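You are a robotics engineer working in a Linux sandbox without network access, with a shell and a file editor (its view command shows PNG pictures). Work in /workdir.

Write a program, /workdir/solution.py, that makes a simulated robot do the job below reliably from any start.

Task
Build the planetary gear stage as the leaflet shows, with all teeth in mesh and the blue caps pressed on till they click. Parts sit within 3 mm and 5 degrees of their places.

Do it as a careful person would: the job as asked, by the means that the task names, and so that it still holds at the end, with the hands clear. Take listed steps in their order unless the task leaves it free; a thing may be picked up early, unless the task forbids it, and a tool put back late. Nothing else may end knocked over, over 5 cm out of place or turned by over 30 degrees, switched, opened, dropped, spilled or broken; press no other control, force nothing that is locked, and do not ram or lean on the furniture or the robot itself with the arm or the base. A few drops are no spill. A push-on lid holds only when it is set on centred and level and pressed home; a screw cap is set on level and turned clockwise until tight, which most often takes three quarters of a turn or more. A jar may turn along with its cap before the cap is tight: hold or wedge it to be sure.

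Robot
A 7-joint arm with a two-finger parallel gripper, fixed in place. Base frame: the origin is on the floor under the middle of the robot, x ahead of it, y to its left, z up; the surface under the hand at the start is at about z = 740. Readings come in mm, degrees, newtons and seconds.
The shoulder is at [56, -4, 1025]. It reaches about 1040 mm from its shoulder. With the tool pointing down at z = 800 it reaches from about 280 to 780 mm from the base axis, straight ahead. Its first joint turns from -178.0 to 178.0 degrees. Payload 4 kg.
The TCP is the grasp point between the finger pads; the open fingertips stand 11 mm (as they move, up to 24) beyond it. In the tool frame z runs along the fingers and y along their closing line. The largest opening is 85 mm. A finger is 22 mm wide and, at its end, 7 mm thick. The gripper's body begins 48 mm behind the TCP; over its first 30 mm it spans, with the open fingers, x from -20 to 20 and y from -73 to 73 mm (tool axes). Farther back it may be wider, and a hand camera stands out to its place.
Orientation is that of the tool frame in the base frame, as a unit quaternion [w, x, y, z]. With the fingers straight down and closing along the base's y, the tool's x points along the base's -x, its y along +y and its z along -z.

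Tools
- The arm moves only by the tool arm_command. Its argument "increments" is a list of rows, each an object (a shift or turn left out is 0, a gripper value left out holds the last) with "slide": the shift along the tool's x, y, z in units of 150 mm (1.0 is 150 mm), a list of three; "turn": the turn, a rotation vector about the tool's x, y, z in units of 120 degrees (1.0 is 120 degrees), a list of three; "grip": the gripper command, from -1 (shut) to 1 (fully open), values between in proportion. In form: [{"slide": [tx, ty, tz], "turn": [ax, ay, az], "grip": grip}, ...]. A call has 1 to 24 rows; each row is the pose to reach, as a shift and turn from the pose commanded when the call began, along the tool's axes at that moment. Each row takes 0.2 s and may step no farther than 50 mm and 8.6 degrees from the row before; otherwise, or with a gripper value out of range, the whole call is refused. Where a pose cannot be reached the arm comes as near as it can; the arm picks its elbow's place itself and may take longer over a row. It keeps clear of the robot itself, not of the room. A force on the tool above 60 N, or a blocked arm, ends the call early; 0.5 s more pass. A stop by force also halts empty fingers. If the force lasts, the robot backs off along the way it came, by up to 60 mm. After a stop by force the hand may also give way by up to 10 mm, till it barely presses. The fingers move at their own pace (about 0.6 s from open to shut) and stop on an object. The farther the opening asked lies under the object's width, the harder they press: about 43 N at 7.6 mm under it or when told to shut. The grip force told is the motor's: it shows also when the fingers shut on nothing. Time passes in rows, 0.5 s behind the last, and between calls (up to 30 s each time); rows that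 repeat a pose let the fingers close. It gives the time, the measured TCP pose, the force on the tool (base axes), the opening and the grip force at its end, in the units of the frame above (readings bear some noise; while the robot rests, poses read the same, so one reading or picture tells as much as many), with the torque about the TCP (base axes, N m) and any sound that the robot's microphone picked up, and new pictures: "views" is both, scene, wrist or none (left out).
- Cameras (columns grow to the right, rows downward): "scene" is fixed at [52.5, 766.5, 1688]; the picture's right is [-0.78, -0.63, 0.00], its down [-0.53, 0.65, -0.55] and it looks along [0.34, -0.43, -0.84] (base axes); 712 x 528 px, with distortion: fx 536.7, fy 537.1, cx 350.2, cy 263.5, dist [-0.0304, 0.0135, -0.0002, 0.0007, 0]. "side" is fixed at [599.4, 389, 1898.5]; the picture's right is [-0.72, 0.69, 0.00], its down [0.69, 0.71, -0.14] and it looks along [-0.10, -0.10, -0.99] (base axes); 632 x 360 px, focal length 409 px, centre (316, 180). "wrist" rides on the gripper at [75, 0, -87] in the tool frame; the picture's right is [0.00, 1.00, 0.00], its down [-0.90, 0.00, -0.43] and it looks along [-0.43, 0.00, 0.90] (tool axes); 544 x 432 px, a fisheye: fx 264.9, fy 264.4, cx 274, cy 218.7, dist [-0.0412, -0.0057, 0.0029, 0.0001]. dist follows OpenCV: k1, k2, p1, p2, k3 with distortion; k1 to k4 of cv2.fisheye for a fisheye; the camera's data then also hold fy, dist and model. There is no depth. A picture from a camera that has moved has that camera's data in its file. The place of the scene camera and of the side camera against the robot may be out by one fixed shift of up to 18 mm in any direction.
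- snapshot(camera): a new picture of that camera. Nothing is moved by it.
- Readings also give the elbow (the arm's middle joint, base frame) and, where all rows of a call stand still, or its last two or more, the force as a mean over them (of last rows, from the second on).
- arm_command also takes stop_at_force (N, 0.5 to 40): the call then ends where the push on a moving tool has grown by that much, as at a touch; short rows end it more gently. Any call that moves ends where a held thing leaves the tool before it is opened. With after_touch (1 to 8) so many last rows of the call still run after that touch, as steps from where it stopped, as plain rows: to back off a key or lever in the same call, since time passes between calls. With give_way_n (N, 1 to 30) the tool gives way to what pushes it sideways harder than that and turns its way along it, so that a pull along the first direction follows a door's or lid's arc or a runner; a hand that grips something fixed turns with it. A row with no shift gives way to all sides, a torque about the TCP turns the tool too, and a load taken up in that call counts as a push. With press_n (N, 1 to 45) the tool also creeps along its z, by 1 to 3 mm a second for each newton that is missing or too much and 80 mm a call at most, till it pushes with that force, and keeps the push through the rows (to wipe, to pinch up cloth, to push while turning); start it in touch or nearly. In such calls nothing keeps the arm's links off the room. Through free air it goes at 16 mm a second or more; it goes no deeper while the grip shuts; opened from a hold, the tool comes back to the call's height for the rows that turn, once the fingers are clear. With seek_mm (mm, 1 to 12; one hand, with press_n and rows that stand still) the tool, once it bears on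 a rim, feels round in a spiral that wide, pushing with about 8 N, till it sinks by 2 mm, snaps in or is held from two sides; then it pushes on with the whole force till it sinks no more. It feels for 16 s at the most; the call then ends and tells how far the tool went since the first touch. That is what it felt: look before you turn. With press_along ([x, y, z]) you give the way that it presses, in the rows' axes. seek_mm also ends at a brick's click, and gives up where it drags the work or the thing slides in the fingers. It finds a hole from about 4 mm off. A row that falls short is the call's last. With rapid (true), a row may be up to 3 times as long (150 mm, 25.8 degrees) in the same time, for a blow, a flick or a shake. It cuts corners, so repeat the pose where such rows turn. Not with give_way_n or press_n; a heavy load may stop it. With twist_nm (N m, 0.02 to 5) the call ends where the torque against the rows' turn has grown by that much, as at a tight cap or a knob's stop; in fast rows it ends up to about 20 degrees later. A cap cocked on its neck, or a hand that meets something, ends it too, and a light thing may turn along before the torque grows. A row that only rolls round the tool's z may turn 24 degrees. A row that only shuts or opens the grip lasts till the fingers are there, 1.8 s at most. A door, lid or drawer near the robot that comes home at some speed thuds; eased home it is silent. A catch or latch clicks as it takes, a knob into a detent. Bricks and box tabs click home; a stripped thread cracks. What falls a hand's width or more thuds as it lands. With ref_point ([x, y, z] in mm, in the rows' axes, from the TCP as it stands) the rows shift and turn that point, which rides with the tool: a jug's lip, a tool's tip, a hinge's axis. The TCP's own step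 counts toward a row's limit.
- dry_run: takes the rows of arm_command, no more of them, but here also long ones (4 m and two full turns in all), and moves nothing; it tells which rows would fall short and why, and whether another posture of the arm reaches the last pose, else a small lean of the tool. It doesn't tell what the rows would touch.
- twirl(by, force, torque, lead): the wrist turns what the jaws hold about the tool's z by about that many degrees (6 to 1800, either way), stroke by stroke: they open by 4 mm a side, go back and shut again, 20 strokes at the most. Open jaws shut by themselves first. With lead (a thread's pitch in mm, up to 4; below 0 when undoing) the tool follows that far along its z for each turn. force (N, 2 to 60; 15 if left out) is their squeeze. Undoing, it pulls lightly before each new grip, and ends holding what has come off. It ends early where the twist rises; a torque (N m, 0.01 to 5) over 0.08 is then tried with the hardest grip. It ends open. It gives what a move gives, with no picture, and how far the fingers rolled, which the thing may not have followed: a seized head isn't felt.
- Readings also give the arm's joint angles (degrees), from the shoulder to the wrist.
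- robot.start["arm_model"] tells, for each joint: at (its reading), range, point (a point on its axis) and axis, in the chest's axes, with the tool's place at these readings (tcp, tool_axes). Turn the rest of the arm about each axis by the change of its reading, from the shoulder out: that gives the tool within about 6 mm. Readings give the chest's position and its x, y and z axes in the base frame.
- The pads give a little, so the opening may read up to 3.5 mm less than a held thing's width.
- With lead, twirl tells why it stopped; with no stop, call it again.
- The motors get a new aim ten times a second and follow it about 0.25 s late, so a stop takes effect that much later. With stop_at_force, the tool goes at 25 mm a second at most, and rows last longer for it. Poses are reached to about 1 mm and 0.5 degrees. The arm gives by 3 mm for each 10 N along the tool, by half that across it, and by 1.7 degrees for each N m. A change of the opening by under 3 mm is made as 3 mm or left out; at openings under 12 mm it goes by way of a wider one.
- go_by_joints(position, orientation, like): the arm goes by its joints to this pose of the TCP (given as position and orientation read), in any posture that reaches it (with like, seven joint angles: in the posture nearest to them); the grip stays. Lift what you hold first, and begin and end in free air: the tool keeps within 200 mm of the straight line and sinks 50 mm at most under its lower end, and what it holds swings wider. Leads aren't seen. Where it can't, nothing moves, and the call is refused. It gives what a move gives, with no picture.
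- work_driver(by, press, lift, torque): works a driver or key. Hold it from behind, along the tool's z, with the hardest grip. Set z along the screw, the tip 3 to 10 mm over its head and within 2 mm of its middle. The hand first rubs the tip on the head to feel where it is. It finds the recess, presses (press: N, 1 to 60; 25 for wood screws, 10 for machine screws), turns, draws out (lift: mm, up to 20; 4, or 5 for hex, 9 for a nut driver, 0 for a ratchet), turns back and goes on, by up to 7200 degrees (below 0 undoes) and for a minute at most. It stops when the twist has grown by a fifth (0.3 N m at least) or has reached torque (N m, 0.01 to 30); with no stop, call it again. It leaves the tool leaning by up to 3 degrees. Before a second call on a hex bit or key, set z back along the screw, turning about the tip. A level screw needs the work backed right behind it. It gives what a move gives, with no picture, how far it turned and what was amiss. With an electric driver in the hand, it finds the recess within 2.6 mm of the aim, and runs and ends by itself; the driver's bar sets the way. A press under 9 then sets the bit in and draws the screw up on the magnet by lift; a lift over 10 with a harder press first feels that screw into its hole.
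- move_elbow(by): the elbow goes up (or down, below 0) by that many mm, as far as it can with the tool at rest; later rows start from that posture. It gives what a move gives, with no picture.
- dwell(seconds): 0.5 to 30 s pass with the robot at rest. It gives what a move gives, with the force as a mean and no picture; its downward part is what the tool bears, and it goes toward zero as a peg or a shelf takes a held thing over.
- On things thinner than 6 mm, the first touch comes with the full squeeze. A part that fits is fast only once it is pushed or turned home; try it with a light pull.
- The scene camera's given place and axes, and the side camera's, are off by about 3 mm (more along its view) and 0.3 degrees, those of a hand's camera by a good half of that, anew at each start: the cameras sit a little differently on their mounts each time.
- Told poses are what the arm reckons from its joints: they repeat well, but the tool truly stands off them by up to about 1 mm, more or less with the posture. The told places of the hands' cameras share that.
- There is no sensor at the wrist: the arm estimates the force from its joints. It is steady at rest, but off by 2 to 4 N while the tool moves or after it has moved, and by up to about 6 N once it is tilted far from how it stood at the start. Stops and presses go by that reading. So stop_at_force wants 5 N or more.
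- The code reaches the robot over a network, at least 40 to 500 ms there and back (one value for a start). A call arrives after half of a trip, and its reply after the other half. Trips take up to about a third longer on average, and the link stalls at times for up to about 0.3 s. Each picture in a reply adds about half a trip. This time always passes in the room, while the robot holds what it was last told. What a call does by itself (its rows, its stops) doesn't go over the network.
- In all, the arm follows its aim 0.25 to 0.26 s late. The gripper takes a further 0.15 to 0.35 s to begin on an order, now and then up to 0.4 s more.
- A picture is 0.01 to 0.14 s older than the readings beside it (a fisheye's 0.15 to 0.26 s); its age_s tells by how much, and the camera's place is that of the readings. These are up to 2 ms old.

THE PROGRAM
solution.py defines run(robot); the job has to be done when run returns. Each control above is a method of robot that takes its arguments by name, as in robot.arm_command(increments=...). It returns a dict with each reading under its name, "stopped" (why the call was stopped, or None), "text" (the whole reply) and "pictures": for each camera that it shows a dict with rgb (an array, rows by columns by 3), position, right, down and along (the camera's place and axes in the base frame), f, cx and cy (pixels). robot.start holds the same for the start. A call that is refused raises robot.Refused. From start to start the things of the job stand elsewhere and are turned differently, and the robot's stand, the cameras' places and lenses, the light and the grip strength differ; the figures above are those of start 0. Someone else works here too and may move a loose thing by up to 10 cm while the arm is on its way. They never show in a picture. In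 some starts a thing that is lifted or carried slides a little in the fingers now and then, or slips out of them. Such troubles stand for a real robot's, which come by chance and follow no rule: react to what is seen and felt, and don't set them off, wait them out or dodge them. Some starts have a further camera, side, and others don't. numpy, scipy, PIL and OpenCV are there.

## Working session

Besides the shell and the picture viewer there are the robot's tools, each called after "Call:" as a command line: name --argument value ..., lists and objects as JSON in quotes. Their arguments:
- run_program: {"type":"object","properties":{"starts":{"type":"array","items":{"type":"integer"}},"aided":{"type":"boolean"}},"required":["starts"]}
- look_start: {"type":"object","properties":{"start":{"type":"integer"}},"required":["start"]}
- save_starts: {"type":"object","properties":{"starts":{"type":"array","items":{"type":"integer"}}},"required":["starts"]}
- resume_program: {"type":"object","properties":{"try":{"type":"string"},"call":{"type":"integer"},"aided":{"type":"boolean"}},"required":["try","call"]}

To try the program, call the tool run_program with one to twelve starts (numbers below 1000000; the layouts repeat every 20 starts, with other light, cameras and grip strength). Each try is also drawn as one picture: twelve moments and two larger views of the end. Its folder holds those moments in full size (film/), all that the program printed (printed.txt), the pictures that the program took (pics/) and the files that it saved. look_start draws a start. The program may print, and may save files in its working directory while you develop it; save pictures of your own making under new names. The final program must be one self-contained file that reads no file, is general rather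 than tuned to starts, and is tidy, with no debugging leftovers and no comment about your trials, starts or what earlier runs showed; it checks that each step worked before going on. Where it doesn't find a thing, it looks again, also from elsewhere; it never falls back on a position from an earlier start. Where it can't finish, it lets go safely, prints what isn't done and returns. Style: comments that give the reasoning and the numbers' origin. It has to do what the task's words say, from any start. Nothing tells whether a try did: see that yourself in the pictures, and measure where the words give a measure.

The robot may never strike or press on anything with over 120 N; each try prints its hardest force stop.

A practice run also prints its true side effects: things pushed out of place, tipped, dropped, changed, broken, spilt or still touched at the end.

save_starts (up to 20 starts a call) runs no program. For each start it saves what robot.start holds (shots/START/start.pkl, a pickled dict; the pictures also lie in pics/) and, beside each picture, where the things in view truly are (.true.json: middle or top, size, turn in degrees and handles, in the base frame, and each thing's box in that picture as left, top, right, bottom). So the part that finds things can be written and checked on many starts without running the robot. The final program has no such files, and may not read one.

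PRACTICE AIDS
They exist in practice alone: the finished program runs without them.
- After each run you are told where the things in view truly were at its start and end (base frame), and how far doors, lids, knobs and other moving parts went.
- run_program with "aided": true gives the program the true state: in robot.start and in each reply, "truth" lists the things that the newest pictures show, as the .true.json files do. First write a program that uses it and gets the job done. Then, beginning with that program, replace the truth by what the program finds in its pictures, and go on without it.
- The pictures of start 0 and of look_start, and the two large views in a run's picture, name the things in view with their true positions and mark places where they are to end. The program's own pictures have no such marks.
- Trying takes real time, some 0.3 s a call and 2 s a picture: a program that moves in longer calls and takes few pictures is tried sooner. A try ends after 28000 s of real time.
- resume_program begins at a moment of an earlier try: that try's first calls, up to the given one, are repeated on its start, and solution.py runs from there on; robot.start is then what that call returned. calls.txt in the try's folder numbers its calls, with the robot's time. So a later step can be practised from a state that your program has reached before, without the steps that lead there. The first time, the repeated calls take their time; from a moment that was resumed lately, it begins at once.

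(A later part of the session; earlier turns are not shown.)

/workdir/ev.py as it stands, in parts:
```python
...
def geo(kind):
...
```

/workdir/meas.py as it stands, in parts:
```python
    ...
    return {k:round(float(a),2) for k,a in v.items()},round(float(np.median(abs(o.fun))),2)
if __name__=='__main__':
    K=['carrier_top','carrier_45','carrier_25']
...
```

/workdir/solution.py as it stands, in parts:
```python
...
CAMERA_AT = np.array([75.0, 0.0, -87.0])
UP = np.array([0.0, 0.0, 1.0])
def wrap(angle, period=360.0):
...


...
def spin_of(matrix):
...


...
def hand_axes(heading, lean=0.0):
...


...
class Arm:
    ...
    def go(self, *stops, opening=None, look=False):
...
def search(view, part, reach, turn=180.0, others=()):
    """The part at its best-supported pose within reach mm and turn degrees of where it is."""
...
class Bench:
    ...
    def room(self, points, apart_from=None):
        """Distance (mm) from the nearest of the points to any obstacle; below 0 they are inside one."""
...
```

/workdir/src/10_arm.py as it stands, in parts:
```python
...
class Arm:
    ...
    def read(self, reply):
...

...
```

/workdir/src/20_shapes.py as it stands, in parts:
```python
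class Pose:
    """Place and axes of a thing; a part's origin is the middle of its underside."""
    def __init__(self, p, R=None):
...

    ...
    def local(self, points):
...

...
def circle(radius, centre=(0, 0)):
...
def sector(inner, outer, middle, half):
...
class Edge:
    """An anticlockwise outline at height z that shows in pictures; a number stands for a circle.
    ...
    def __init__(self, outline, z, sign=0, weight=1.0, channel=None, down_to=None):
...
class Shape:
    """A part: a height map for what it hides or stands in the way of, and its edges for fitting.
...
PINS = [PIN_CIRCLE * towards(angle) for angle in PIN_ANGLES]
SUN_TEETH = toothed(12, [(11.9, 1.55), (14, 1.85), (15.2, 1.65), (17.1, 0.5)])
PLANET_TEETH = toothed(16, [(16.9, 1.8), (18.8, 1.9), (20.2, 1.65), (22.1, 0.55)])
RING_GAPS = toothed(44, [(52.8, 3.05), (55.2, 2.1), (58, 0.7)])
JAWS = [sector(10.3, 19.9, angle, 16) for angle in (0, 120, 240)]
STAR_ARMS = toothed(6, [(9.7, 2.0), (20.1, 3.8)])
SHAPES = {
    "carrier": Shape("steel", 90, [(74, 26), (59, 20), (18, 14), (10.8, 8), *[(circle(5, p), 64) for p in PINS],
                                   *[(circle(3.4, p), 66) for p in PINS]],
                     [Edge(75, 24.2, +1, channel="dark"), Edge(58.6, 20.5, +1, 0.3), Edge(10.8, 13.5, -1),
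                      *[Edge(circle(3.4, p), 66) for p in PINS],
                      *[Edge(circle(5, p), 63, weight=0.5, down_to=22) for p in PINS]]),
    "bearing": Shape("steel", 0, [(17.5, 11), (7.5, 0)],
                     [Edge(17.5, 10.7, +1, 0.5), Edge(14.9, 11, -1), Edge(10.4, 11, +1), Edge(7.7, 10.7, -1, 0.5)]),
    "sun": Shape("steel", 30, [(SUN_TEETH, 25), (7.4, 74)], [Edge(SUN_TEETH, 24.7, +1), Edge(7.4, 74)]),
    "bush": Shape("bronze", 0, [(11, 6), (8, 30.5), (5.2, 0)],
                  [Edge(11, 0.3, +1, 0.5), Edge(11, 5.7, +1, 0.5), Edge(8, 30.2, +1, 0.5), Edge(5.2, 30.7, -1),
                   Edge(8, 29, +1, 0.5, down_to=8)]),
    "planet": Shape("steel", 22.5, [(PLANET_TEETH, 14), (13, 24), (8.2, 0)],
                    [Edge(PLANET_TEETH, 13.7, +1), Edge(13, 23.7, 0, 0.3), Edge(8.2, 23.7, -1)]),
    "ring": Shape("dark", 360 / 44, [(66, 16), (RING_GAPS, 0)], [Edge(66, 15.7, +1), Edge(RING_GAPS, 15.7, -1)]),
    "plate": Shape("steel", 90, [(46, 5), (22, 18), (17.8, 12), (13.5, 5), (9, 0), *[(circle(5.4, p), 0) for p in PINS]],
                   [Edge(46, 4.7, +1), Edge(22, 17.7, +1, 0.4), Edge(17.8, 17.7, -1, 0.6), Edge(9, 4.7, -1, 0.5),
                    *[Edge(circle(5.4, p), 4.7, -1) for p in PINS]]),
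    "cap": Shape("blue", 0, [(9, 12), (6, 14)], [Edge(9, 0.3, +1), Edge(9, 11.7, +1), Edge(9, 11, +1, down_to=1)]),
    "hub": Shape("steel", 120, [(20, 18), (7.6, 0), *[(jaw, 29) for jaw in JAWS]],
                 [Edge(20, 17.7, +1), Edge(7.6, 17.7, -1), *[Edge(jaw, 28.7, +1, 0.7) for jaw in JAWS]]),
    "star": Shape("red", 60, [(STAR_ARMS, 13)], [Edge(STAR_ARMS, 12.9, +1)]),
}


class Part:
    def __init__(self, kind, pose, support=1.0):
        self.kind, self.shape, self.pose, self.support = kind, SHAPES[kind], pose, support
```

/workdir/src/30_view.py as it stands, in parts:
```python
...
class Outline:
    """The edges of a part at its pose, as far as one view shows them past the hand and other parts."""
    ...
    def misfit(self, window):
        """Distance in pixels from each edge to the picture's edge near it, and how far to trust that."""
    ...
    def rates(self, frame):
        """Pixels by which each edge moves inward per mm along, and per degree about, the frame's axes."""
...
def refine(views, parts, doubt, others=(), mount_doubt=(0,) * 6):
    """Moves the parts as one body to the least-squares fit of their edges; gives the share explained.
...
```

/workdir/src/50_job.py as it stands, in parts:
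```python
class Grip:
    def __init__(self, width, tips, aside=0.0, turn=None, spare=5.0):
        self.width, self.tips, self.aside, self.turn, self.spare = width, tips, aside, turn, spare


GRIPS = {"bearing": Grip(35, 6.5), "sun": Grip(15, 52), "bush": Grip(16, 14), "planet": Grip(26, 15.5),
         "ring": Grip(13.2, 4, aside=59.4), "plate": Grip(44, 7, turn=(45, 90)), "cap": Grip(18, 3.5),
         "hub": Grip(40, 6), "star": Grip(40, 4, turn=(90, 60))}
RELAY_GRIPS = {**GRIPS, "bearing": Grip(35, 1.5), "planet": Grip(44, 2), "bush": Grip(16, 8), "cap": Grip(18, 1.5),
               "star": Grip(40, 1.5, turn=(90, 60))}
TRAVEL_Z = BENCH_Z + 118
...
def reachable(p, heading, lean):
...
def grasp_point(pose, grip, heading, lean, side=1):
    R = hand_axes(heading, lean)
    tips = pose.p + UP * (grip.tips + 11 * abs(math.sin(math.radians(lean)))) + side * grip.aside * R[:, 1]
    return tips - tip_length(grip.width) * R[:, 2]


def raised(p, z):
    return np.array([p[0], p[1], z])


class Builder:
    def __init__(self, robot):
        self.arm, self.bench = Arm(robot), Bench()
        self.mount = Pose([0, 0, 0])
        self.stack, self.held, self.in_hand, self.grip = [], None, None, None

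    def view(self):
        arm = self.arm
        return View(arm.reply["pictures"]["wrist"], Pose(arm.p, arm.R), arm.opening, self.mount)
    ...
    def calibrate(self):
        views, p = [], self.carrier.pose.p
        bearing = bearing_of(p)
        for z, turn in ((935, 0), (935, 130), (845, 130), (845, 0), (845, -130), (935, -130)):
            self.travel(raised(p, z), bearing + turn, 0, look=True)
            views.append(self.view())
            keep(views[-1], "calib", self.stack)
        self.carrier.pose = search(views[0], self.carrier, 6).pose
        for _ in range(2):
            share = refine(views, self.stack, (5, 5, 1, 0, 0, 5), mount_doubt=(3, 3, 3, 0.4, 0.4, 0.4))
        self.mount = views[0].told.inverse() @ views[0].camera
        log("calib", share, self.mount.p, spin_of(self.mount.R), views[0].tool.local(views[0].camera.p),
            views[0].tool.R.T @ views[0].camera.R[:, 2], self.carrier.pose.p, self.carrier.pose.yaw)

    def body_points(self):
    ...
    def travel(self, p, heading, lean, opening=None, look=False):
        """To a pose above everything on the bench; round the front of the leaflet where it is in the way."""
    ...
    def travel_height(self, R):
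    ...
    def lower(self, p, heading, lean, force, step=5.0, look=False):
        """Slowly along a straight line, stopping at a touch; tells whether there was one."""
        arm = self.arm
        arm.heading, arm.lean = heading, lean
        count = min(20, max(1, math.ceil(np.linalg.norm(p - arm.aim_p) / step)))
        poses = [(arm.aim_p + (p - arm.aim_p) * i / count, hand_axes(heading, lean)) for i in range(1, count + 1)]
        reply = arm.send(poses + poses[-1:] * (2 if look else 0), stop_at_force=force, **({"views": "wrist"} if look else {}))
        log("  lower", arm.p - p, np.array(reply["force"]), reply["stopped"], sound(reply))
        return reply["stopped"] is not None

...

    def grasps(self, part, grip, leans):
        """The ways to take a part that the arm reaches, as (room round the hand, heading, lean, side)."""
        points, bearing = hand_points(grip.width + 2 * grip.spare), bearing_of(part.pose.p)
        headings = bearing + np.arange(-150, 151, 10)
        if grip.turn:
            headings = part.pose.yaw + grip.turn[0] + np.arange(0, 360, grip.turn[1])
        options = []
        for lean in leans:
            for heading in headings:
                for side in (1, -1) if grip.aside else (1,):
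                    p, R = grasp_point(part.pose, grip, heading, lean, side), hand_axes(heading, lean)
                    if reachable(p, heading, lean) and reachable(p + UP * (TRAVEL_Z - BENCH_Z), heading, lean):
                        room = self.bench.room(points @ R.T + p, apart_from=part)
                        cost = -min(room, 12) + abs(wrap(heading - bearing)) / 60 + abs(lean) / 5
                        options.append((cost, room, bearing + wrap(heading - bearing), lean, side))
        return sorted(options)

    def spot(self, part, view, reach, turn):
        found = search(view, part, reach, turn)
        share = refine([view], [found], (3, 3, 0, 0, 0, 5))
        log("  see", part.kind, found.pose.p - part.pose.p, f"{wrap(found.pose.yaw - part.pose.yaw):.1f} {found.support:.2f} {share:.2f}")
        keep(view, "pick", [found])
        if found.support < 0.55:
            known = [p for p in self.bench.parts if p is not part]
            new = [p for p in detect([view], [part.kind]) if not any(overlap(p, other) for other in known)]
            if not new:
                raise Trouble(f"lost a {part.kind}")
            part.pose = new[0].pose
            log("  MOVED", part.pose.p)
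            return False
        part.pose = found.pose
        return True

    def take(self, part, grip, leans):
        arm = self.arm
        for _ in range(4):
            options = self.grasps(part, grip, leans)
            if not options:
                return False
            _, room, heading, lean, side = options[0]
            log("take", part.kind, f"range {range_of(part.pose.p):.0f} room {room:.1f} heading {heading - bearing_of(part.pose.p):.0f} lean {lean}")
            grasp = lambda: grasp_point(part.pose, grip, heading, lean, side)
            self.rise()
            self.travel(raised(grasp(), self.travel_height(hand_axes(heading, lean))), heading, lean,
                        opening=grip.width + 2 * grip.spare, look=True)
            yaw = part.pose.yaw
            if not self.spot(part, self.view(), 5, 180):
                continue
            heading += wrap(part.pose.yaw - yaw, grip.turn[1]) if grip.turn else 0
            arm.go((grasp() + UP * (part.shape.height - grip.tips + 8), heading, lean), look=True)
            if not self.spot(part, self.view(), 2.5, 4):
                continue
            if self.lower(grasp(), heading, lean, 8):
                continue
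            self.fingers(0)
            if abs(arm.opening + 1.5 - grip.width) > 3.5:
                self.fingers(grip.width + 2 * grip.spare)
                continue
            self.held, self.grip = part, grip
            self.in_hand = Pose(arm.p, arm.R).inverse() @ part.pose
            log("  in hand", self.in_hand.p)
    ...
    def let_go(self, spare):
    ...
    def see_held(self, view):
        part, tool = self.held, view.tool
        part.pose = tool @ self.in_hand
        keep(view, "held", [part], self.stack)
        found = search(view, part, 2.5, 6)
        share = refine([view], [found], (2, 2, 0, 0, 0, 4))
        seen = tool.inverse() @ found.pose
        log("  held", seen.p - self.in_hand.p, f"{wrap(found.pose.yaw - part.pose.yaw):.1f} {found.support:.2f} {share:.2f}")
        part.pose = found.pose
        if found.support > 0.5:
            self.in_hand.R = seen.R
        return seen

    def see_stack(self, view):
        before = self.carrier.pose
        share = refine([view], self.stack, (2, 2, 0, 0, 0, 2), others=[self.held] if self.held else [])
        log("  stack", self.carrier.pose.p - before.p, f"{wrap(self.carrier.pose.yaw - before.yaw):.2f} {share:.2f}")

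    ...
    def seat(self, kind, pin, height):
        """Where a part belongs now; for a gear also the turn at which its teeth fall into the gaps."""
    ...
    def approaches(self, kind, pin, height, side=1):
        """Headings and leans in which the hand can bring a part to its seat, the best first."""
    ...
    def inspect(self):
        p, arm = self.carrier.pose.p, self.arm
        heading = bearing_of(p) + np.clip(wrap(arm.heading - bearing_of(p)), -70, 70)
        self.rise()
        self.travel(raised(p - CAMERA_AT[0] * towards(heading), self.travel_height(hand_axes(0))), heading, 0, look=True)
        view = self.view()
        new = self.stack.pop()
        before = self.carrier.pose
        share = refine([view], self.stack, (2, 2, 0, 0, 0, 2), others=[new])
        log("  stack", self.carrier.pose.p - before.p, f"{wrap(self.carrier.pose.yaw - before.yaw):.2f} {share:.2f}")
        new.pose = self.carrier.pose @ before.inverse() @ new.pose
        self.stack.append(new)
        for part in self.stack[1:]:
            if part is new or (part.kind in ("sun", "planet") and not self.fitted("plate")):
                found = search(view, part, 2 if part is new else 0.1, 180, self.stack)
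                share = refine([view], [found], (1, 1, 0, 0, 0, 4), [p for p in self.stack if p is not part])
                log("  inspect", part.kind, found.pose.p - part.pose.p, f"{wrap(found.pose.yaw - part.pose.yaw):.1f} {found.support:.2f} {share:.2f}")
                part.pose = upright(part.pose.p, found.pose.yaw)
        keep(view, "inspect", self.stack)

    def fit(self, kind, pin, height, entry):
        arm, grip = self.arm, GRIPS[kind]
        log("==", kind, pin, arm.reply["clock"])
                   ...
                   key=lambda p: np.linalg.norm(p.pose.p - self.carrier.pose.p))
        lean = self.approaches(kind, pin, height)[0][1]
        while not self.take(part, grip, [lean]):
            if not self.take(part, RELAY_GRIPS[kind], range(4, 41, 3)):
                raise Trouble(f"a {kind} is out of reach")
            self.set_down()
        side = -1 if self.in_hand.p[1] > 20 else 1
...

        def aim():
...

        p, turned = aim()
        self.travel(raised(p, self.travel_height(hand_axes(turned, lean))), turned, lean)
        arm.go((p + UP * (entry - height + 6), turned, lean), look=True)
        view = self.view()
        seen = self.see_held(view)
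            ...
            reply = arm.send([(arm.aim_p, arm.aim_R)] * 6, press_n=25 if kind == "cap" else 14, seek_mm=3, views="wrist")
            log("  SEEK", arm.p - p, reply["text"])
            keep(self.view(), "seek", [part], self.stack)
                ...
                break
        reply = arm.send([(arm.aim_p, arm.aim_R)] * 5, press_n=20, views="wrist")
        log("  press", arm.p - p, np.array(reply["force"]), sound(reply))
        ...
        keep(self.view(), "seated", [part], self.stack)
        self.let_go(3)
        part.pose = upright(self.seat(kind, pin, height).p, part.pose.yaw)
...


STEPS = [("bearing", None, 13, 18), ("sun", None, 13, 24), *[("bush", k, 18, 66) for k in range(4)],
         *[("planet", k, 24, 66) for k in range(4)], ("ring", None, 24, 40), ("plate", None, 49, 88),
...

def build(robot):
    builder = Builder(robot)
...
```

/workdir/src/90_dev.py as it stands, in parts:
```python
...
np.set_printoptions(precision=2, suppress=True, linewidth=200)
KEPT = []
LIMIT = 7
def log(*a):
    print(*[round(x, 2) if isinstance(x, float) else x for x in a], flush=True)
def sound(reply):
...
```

View /workdir/v/a.png

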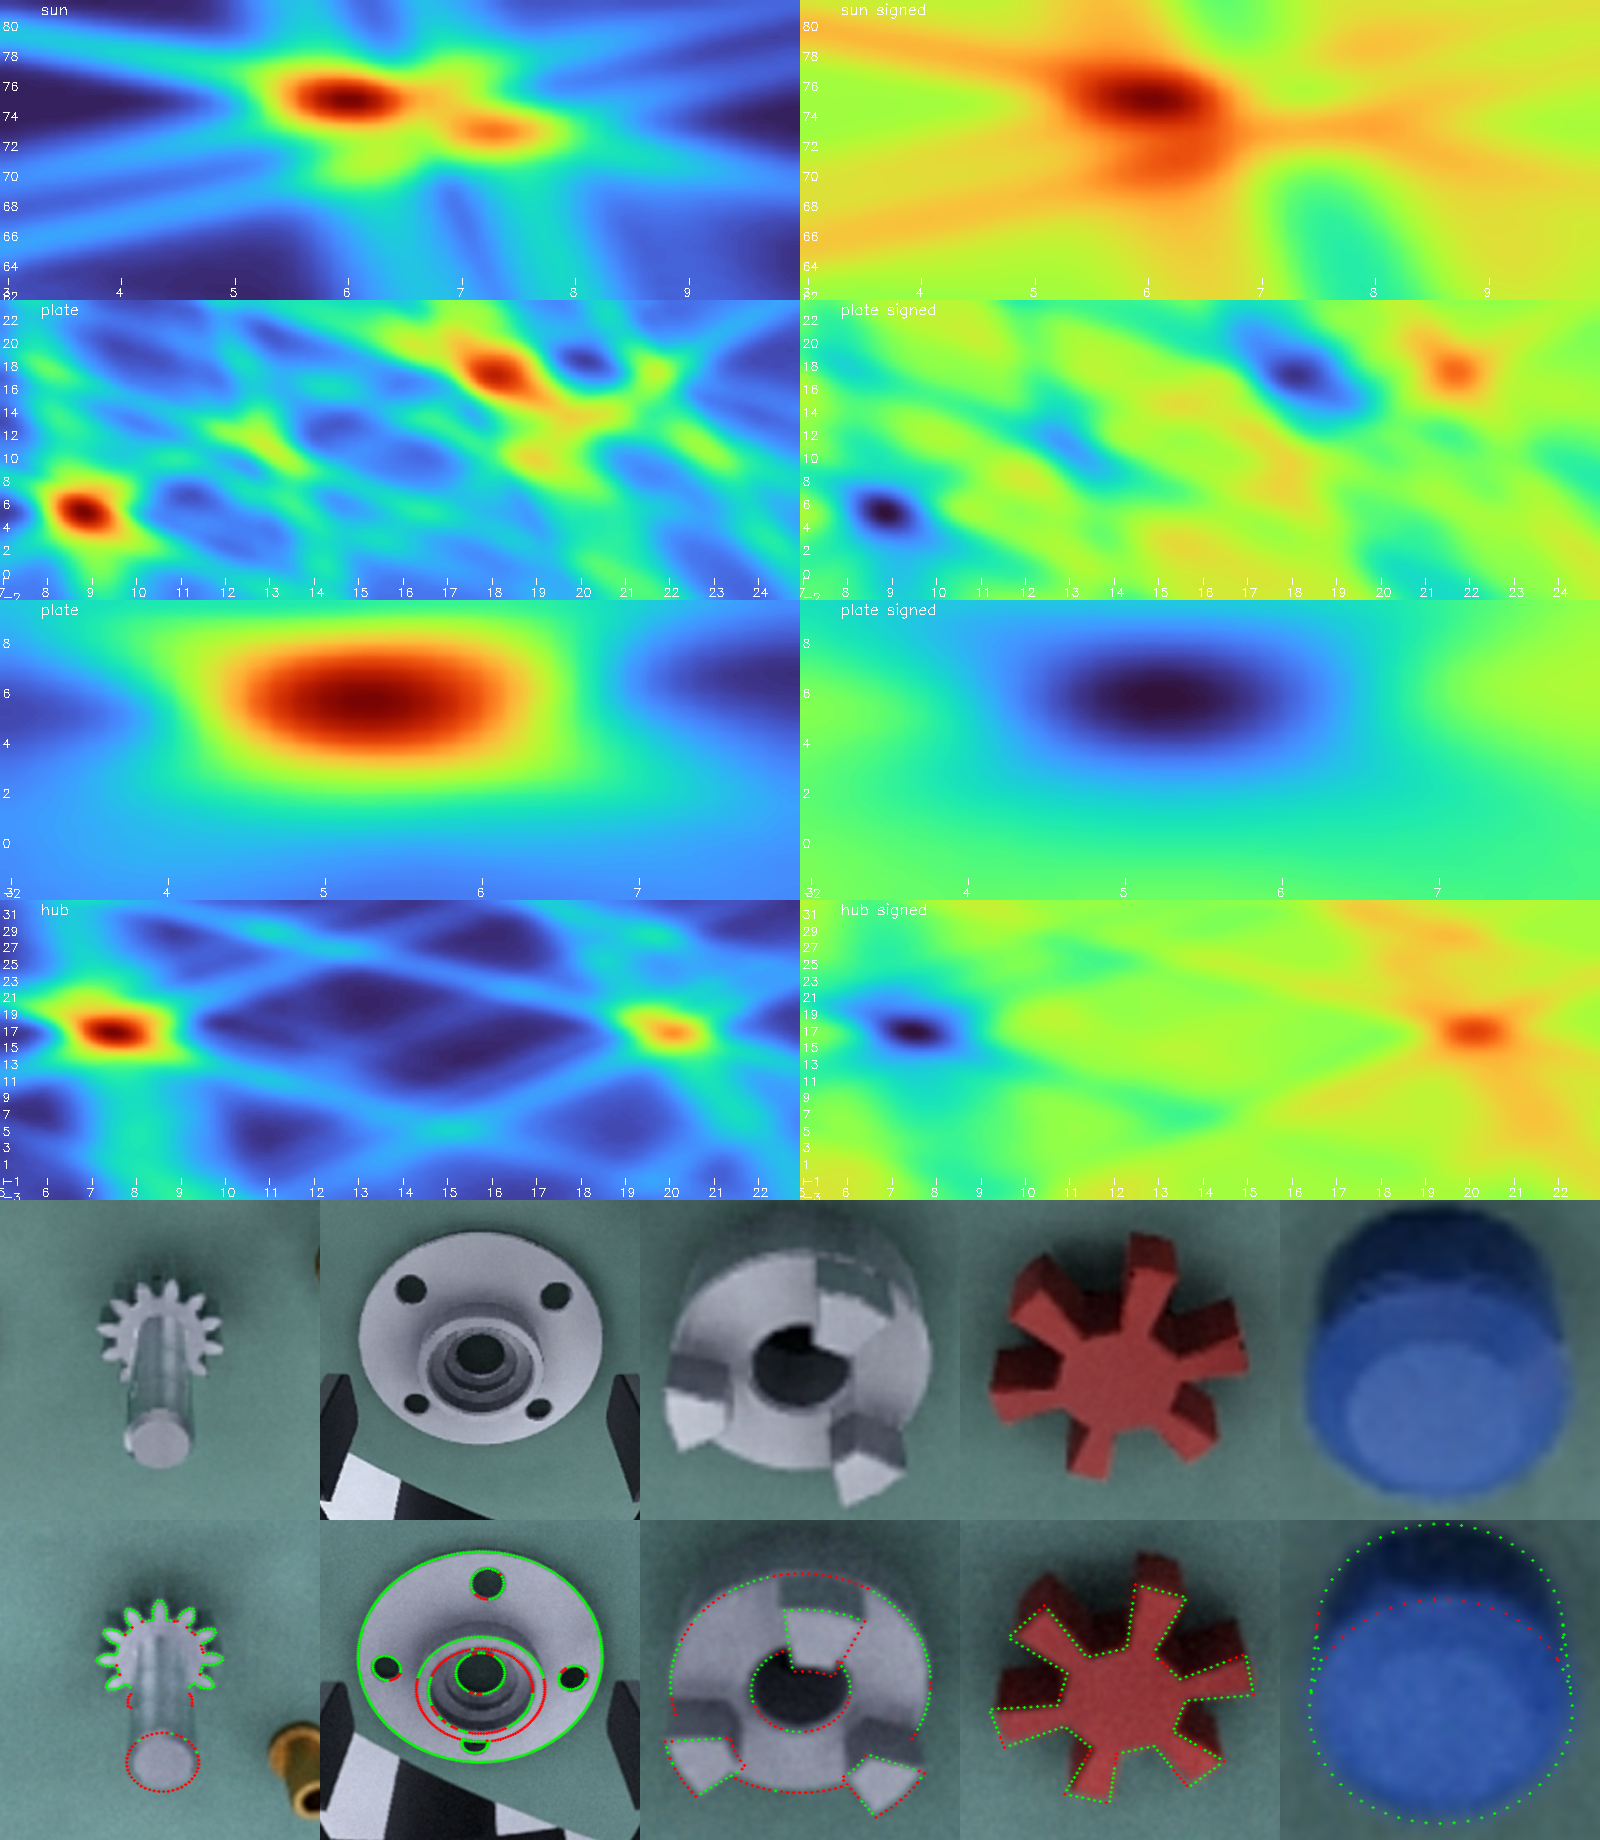

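```bash
cd /workdir && export OMP_NUM_THREADS=1 OPENBLAS_NUM_THREADS=1; python - <<'E'
s=open('src/20_shapes.py').read()
a=s.index('    "bearing": Shape('); b=s.index("class Part")
s=s[:a]+'''    "bearing": Shape("steel", 0, [(17.5, 11), (7.5, 0)],
                     [Edge(17.5, 10.5, +1, 0.5), Edge(14.6, 10.6, -1), Edge(10.4, 10.6, +1), Edge(7.6, 10.2, -1, 0.5)]),
    "sun": Shape("steel", 30, [(SUN_TEETH, 25), (7.4, 73), (6, 75)], [Edge(SUN_TEETH, 24.7, +1), Edge(6, 75)]),
    "bush": Shape("bronze", 0, [(11, 6), (8, 29), (7.2, 30.5), (5, 0)],
                  [Edge(11.1, 5.5, +1, 0.5), Edge(7.2, 30.5, +1), Edge(4.8, 30.5, -1)]),
    "planet": Shape("steel", 22.5, [(PLANET_TEETH, 14), (13, 24), (8.2, 0)],
                    [Edge(PLANET_TEETH, 13.7, +1), Edge(12.3, 23.8, +1, 0.3), Edge(8.2, 24, -1)]),
    "ring": Shape("dark", 360 / 44, [(66, 16), (RING_GAPS, 0)], [Edge(66, 15.7, +1), Edge(RING_GAPS, 15.7, -1)]),
    "plate": Shape("steel", 90, [(46, 6), (22, 18), (17.8, 12), (13, 6), (9, 0), *[(circle(5.3, p), 0) for p in PINS]],
                   [Edge(46, 5.7, +1), Edge(21.7, 17.5, +1, 0.3), Edge(18.1, 17.2, -1, 0.5), Edge(8.8, 5.6, -1, 0.5),
                    *[Edge(circle(5.2, p), 5.8, -1) for p in PINS]]),
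    "cap": Shape("blue", 0, [(9, 11.5), (6, 14)],
                 [Edge(9.1, 0.3, +1), Edge(9.1, 11.5, +1), Edge(6, 14, +1, 0.5, "steel")]),
    "hub": Shape("steel", 120, [(20, 17), (7.5, 0), *[(jaw, 29) for jaw in JAWS]],
                 [Edge(20, 17, +1), Edge(7.4, 17, -1), *[Edge(jaw, 28.7, +1, 0.7) for jaw in JAWS]]),
    "star": Shape("red", 60, [(STAR_ARMS, 12)], [Edge(STAR_ARMS, 12, +1)]),
}


'''+s[b:]
open('src/20_shapes.py','w').write(s)
E
cat > e4.py <<'E'
from ev import *
import copy
def edgefit(kind,samples,others=lambda v:()):
    sh=SHAPES[kind]; rims,walls=sh.rims,sh.walls; out=[]
    for i,r in enumerate(rims):
        A=[];b=[];w=[];hit=[]
        sh.rims,sh.walls=[r],[]
        for W,p in samples:
            for v in W:
                o=Outline(v,p,others(v))
                if len(o.points)<3: continue
                gap,tr=o.misfit(1.5); rt=o.rates(Pose(p.pose.p))
                A.append(np.stack([-np.hypot(rt[:,0],rt[:,1]),rt[:,2]],1)); b.append(gap); w.append(tr)
        sh.rims,sh.walls=rims,walls
        A=np.vstack(A);b=np.hstack(b);w=np.hstack(w);x=np.zeros(2)
        for _ in range(8):
            k=w/(1+((b-A@x)/0.4)**2); x=np.linalg.solve(A.T@(A*k[:,None])+np.eye(2)*5,A.T@(b*k))
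        rr=b-A@x
        out.append(f"  edge{i} r~{np.linalg.norm(r[:,:2]-r[:,:2].mean(0),axis=1).mean():.1f} z{r[0,2]}: dr {x[0]:+.2f} dz {x[1]:+.2f} trust {w.mean():.2f} inl {((abs(rr)<0.5)&(w>0.3)).mean():.2f} mad {np.median(abs(rr[w>0.3])):.2f}px")
    print(kind); print('\n'.join(out))
if __name__=='__main__':
  for k in sys.argv[1:] or [k for k in SHAPES if k!='carrier']:
    S=geo(k)
    for W,p in S: refine(W,[p],(3,3,0,0,0,4))
    edgefit(k,S); D=[];Y=[]
    for W,p in S:
        for v in W:
            d=Part(k,p.pose); refine([v],[d],(3,3,0,0,0,4)); D.append((d.pose.p-p.pose.p)@v.tool.R); Y.append(d.pose.yaw-p.pose.yaw)
    D=np.array(D).reshape(-1,4,3); print('  single view: oblique mean',D[:,[0,1,3]].mean((0,1))[:2],'sd',D[:,[0,1,3]].std((0,1))[:2],'overhead',D[:,2].mean(0)[:2],'yaw sd %.2f'%np.std(Y))
E
time python e4.py
```

```text
bearing
  edge0 r~17.5 z10.5: dr -0.14 dz -0.10 trust 0.98 inl 0.57 mad 0.40px
  edge1 r~14.6 z10.6: dr +0.03 dz +0.20 trust 0.99 inl 0.60 mad 0.39px
  edge2 r~10.4 z10.6: dr -0.05 dz -0.05 trust 0.97 inl 0.55 mad 0.42px
  edge3 r~7.6 z10.2: dr +0.10 dz -0.00 trust 0.98 inl 0.43 mad 0.59px
  single view: oblique mean [ 0.   -0.05] sd [0.54 0.17] overhead [0.01 0.  ] yaw sd 0.03
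sun
  edge0 r~14.2 z24.7: dr +0.14 dz +0.26 trust 0.98 inl 0.66 mad 0.33px
  edge1 r~6.0 z75.0: dr +0.00 dz -0.01 trust 0.93 inl 0.57 mad 0.41px
  single view: oblique mean [-0.06  0.01] sd [0.31 0.24] overhead [0.07 0.08] yaw sd 0.11
bush
  edge0 r~11.1 z5.5: dr -0.12 dz -0.22 trust 0.98 inl 0.72 mad 0.28px
  edge1 r~7.2 z30.5: dr +0.03 dz -0.01 trust 0.99 inl 0.56 mad 0.44px
  edge2 r~4.8 z30.5: dr +0.06 dz +0.19 trust 1.00 inl 0.60 mad 0.41px
  single view: oblique mean [-0.01 -0.07] sd [0.46 0.17] overhead [ 0.01 -0.  ] yaw sd 0.00
planet
  edge0 r~19.2 z13.7: dr +0.14 dz +0.02 trust 0.96 inl 0.57 mad 0.41px
  edge1 r~12.3 z23.8: dr -0.08 dz +0.37 trust 0.87 inl 0.45 mad 0.50px
  edge2 r~8.2 z24.0: dr +0.02 dz -0.04 trust 0.98 inl 0.64 mad 0.37px
  single view: oblique mean [ 0.04 -0.01] sd [0.42 0.24] overhead [0.08 0.05] yaw sd 0.11
ring
  edge0 r~66.0 z15.7: dr -0.10 dz -0.01 trust 0.98 inl 0.54 mad 0.45px
  edge1 r~55.4 z15.7: dr +0.10 dz +0.09 trust 0.96 inl 0.50 mad 0.48px
  single view: oblique mean [ 0.05 -0.02] sd [0.35 0.19] overhead [-0.02  0.01] yaw sd 0.04
plate
  edge0 r~46.0 z5.7: dr -0.16 dz -0.15 trust 1.00 inl 0.60 mad 0.39px
  edge1 r~21.7 z17.5: dr -0.07 dz -0.12 trust 0.79 inl 0.45 mad 0.47px
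  edge2 r~18.1 z17.2: dr +0.01 dz +0.09 trust 0.96 inl 0.46 mad 0.53px
  edge3 r~8.8 z5.6: dr +0.05 dz -0.17 trust 0.99 inl 0.65 mad 0.35px
  edge4 r~5.2 z5.8: dr +0.08 dz -0.14 trust 0.98 inl 0.63 mad 0.35px
  edge5 r~5.2 z5.8: dr +0.11 dz -0.12 trust 0.97 inl 0.63 mad 0.37px
  edge6 r~5.2 z5.8: dr +0.08 dz -0.14 trust 0.98 inl 0.59 mad 0.41px
  edge7 r~5.2 z5.8: dr +0.04 dz -0.12 trust 1.00 inl 0.58 mad 0.41px
  single view: oblique mean [0.04 0.  ] sd [0.27 0.15] overhead [ 0.05 -0.01] yaw sd 0.07
cap
  edge0 r~9.1 z0.3: dr -0.04 dz +0.89 trust 0.92 inl 0.45 mad 0.53px
  edge1 r~9.1 z11.5: dr +0.02 dz -0.17 trust 0.89 inl 0.56 mad 0.39px
  edge2 r~6.0 z14.0: dr -0.02 dz +0.13 trust 0.49 inl 0.41 mad 0.36px
  single view: oblique mean [-0.05 -0.06] sd [0.56 0.26] overhead [0.08 0.08] yaw sd 0.00
hub
  edge0 r~20.0 z17.0: dr -0.01 dz -0.01 trust 0.95 inl 0.53 mad 0.44px
  edge1 r~7.4 z17.0: dr +0.07 dz -0.01 trust 0.95 inl 0.52 mad 0.45px
  edge2 r~5.2 z28.7: dr -0.20 dz -0.19 trust 0.85 inl 0.41 mad 0.52px
  edge3 r~5.2 z28.7: dr -0.30 dz -0.12 trust 0.86 inl 0.39 mad 0.58px
  edge4 r~5.2 z28.7: dr -0.25 dz -0.18 trust 0.83 inl 0.39 mad 0.57px
  single view: oblique mean [ 0.03 -0.04] sd [0.35 0.13] overhead [0.08 0.05] yaw sd 0.27
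star
  edge0 r~15.0 z12.0: dr +0.05 dz +0.45 trust 0.93 inl 0.50 mad 0.46px
  single view: oblique mean [-0.39 -0.01] sd [0.43 0.24] overhead [ 0.27 -0.08] yaw sd 0.16
real	0m23.758s
user	0m20.724s
sys	0m2.968s
```

```bash
cd /workdir && python - <<'E'
s=open('src/20_shapes.py').read()
for a,b in (("Edge(17.5, 10.5, +1, 0.5), Edge(14.6, 10.6, -1), Edge(10.4, 10.6, +1), Edge(7.6, 10.2, -1, 0.5)","Edge(17.4, 10.4, +1, 0.5), Edge(14.6, 10.8, -1), Edge(10.4, 10.6, +1), Edge(7.7, 10.2, -1, 0.3)"),
 ("Edge(SUN_TEETH, 24.7, +1)","Edge(SUN_TEETH, 25, +1)"),("Edge(11.1, 5.5, +1, 0.5), Edge(7.2, 30.5, +1), Edge(4.8, 30.5, -1)","Edge(11, 5.3, +1, 0.5), Edge(7.2, 30.5, +1), Edge(4.9, 30.7, -1)"),
 ("Edge(12.3, 23.8","Edge(12.2, 24"),("Edge(46, 5.7","Edge(45.9, 5.6"),("Edge(circle(5.2, p), 5.8, -1)","Edge(circle(5.3, p), 5.7, -1)"),("Edge(8.8, 5.6","Edge(8.8, 5.5"),
 ("Edge(9.1, 0.3, +1), Edge(9.1, 11.5, +1)","Edge(9.1, 1.2, +1), Edge(9.1, 11.3, +1)"),("sector(10.3, 19.9, angle, 16)","sector(10.5, 19.7, angle, 15)"),("Edge(jaw, 28.7","Edge(jaw, 28.5"),
 ("[(STAR_ARMS, 12)], [Edge(STAR_ARMS, 12, +1)]","[(STAR_ARMS, 12.5)], [Edge(STAR_ARMS, 12.5, +1)]"),
 ("[(11.9, 1.55), (14, 1.85), (15.2, 1.65), (17.1, 0.5)]","[(12.0, 1.7), (14, 2.0), (15.2, 1.8), (17.2, 0.65)]"),
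 ("[(16.9, 1.8), (18.8, 1.9), (20.2, 1.65), (22.1, 0.55)]","[(17.0, 1.95), (18.8, 2.05), (20.2, 1.8), (22.2, 0.7)]")):
    assert a in s,a; s=s.replace(a,b)
open('src/20_shapes.py','w').write(s)

s=open('src/50_job.py').read()
def rep(a,b):
    global s
    assert a in s,a; s=s.replace(a,b)
rep("""    def __init__(self, width, tips, aside=0.0, turn=None, spare=5.0):
        self.width, self.tips, self.aside, self.turn, self.spare = width, tips, aside, turn, spare
""","""    def __init__(self, width, tips, aside=0.0, spare=5.0):
        self.width, self.tips, self.aside, self.spare = width, tips, aside, spare
""")
rep('"ring": Grip(13.2, 4, aside=59.4), "plate": Grip(44, 7, turn=(45, 90))','"ring": Grip(14, 5, aside=59), "plate": Grip(44, 8)')
rep('Grip(40, 4, turn=(90, 60))','Grip(40, 4)');rep('Grip(40, 1.5, turn=(90, 60))','Grip(40, 1.5)')
rep("""        for _ in range(2):
            share = refine(views, self.stack, (5, 5, 1, 0, 0, 5), mount_doubt=(3, 3, 3, 0.4, 0.4, 0.4))
""","""        share = refine(views, self.stack, (5, 5, 1, 0, 0, 5), mount_doubt=(2, 2, 2, 0.3, 0.3, 0.3))
""")
rep("def grasps(self, part, grip, leans):","def grasps(self, part, grip, leans, phase):")
rep("""        if grip.turn:
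            headings = part.pose.yaw + grip.turn[0] + np.arange(0, 360, grip.turn[1])
""","""        if phase is not None:
            headings = part.pose.yaw + phase + np.arange(0, 359, part.shape.period)
""")
rep("""    def spot(self, part, view, reach, turn):
        found = search(view, part, reach, turn)
        share = refine([view], [found], (3, 3, 0, 0, 0, 5))
""","""    def spot(self, part, views, reach, turn):
        view = views[-1]
        found = search(view, part, reach, turn)
        share = refine(views, [found], (3, 3, 0.8 * (len(views) > 1), 0, 0, 5))
""")
rep("def take(self, part, grip, leans):","def take(self, part, grip, leans, phase):")
rep("self.grasps(part, grip, leans)","self.grasps(part, grip, leans, phase)")
rep("""            self.travel(raised(grasp(), self.travel_height(hand_axes(heading, lean))), heading, lean,
                        opening=grip.width + 2 * grip.spare, look=True)
            yaw = part.pose.yaw
            if not self.spot(part, self.view(), 5, 180):
                continue
            heading += wrap(part.pose.yaw - yaw, grip.turn[1]) if grip.turn else 0
            arm.go((grasp() + UP * (part.shape.height - grip.tips + 8), heading, lean), look=True)
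            if not self.spot(part, self.view(), 2.5, 4):
                continue
""","""            R = hand_axes(heading, lean)
            above = raised(grasp(), self.travel_height(R))
            overhead = raised(above - R @ CAMERA_AT, above[2])
            if not reachable(overhead, heading, lean) or self.bench.room(self.body_points() @ R.T + overhead) < 10:
                overhead = above
            self.travel(overhead, heading, lean, opening=grip.width + 2 * grip.spare, look=True)
            yaw, views = part.pose.yaw, [self.view()]
            part.pose.p[2] = self.carrier.pose.p[2]
            if not self.spot(part, views, 5, 180):
                continue
            heading = arm.heading + (wrap(part.pose.yaw - yaw, part.shape.period) if phase is not None else 0)
            arm.go((raised(grasp(), above[2]), heading, lean),
                   (grasp() + UP * (part.shape.height - grip.tips + 8), heading, lean), look=True)
            views.append(self.view())
            if not self.spot(part, views, 2.5, 4):
                continue
""")
rep("""        count = min(20, max(1, math.ceil(np.linalg.norm(p - arm.aim_p) / step)))
        poses = [(arm.aim_p + (p - arm.aim_p) * i / count, hand_axes(heading, lean)) for i in range(1, count + 1)]
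""","""        count = min(20, max(1, math.ceil(np.linalg.norm(p - arm.aim_p) / step)))
        poses = [(arm.aim_p + (p - arm.aim_p) * i / count, hand_axes(heading, lean)) for i in range(1, count + 1)]
""")
rep("""        share = refine([view], [found], (2, 2, 0, 0, 0, 4))
        seen = tool""","""        share = refine([view], [found], (2, 2, 0, 0, 0, 4))
        free = Part(part.kind, found.pose)
        refine([view], [free], (2, 2, 3, 4, 4, 4))
        log("  free", tool.local(free.pose.p) - self.in_hand.p, spin_of(free.pose.R @ part.pose.R.T) @ tool.R)
        seen = tool""")
rep("            self.in_hand.R = seen.R\n","            self.in_hand = seen\n")
rep("share = refine([view], self.stack, (2, 2, 0, 0, 0, 2), others=[self.held]","share = refine([view], self.stack, (2, 2, 0, 0, 0, 0.1), others=[self.held]")
rep("share = refine([view], self.stack, (2, 2, 0, 0, 0, 2), others=[new])","share = refine([view], self.stack, (2, 2, 0, 0, 0, 0.15), others=[new])")
rep("""        lean = self.approaches(kind, pin, height)[0][1]
        while not self.take(part, grip, [lean]):
            if not self.take(part, RELAY_GRIPS[kind], range(4, 41, 3)):
""","""        heading, lean = self.approaches(kind, pin, height)[0]
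        phase = heading - self.seat(kind, pin, height).yaw if kind in ("planet", "ring", "plate", "star") else None
        while not self.take(part, grip, [lean], phase):
            if not self.take(part, RELAY_GRIPS[kind], range(4, 41, 3), phase if kind == "star" else None):
""")
rep("""        p, turned = aim()
        log("  joints", arm.reply["joint angles"])
""","""        p, turned = aim()
        arm.go((p + UP * (entry - height + 3), turned, lean))
        log("  above", arm.p - p, round(wrap(Pose(arm.p, arm.R).yaw - turned), 2), arm.reply["joint angles"])
""")
rep("arm.go((p + UP * (entry - height + 6), turned, lean), look=True)","arm.go((p + UP * (entry - height + 9), turned, lean), look=True)")
rep("""log("  SEEK", arm.p - p, reply["text"])""","""log("  SEEK", arm.p - p, reply["stopped"], sound(reply))""")
rep("press_n=20, views","press_n=32 if kind == 'cap' else 20, views")
rep("self.let_go(3)","self.let_go(2 if kind == 'ring' else 3)")
a=s.index("STEPS = [");b=s.index("def build")
s=s[:a]+'''STEPS = [("bearing", None, 14, 20), ("sun", None, 14, 25), *[("bush", k, 20, 66) for k in range(4)],
         *[("planet", k, 26, 66) for k in range(4)], ("ring", None, 26, 66), ("plate", None, 51, 89),
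         *[("cap", k, 57, 66) for k in range(4)], ("bearing", None, 63, 89), ("hub", None, 74, 89),
         ("star", None, 91, 103)]


'''+s[b:]
open('src/50_job.py','w').write(s)
s=open('src/90_dev.py').read()
s=s.replace("LIMIT = 7","LIMIT = 19")
s=s.replace("""    print(*[round(x, 2) if isinstance(x, float) else x for x in a], flush=True)""","""    print(*[round(x, 2) if isinstance(x, float) else x for x in a], file=LOG, flush=True)""").replace("KEPT = []","KEPT = []\nLOG = open('log.txt', 'w')")
open('src/90_dev.py','w').write(s)
E
cat src/*.py > solution.py
```

```text
(no output)
```

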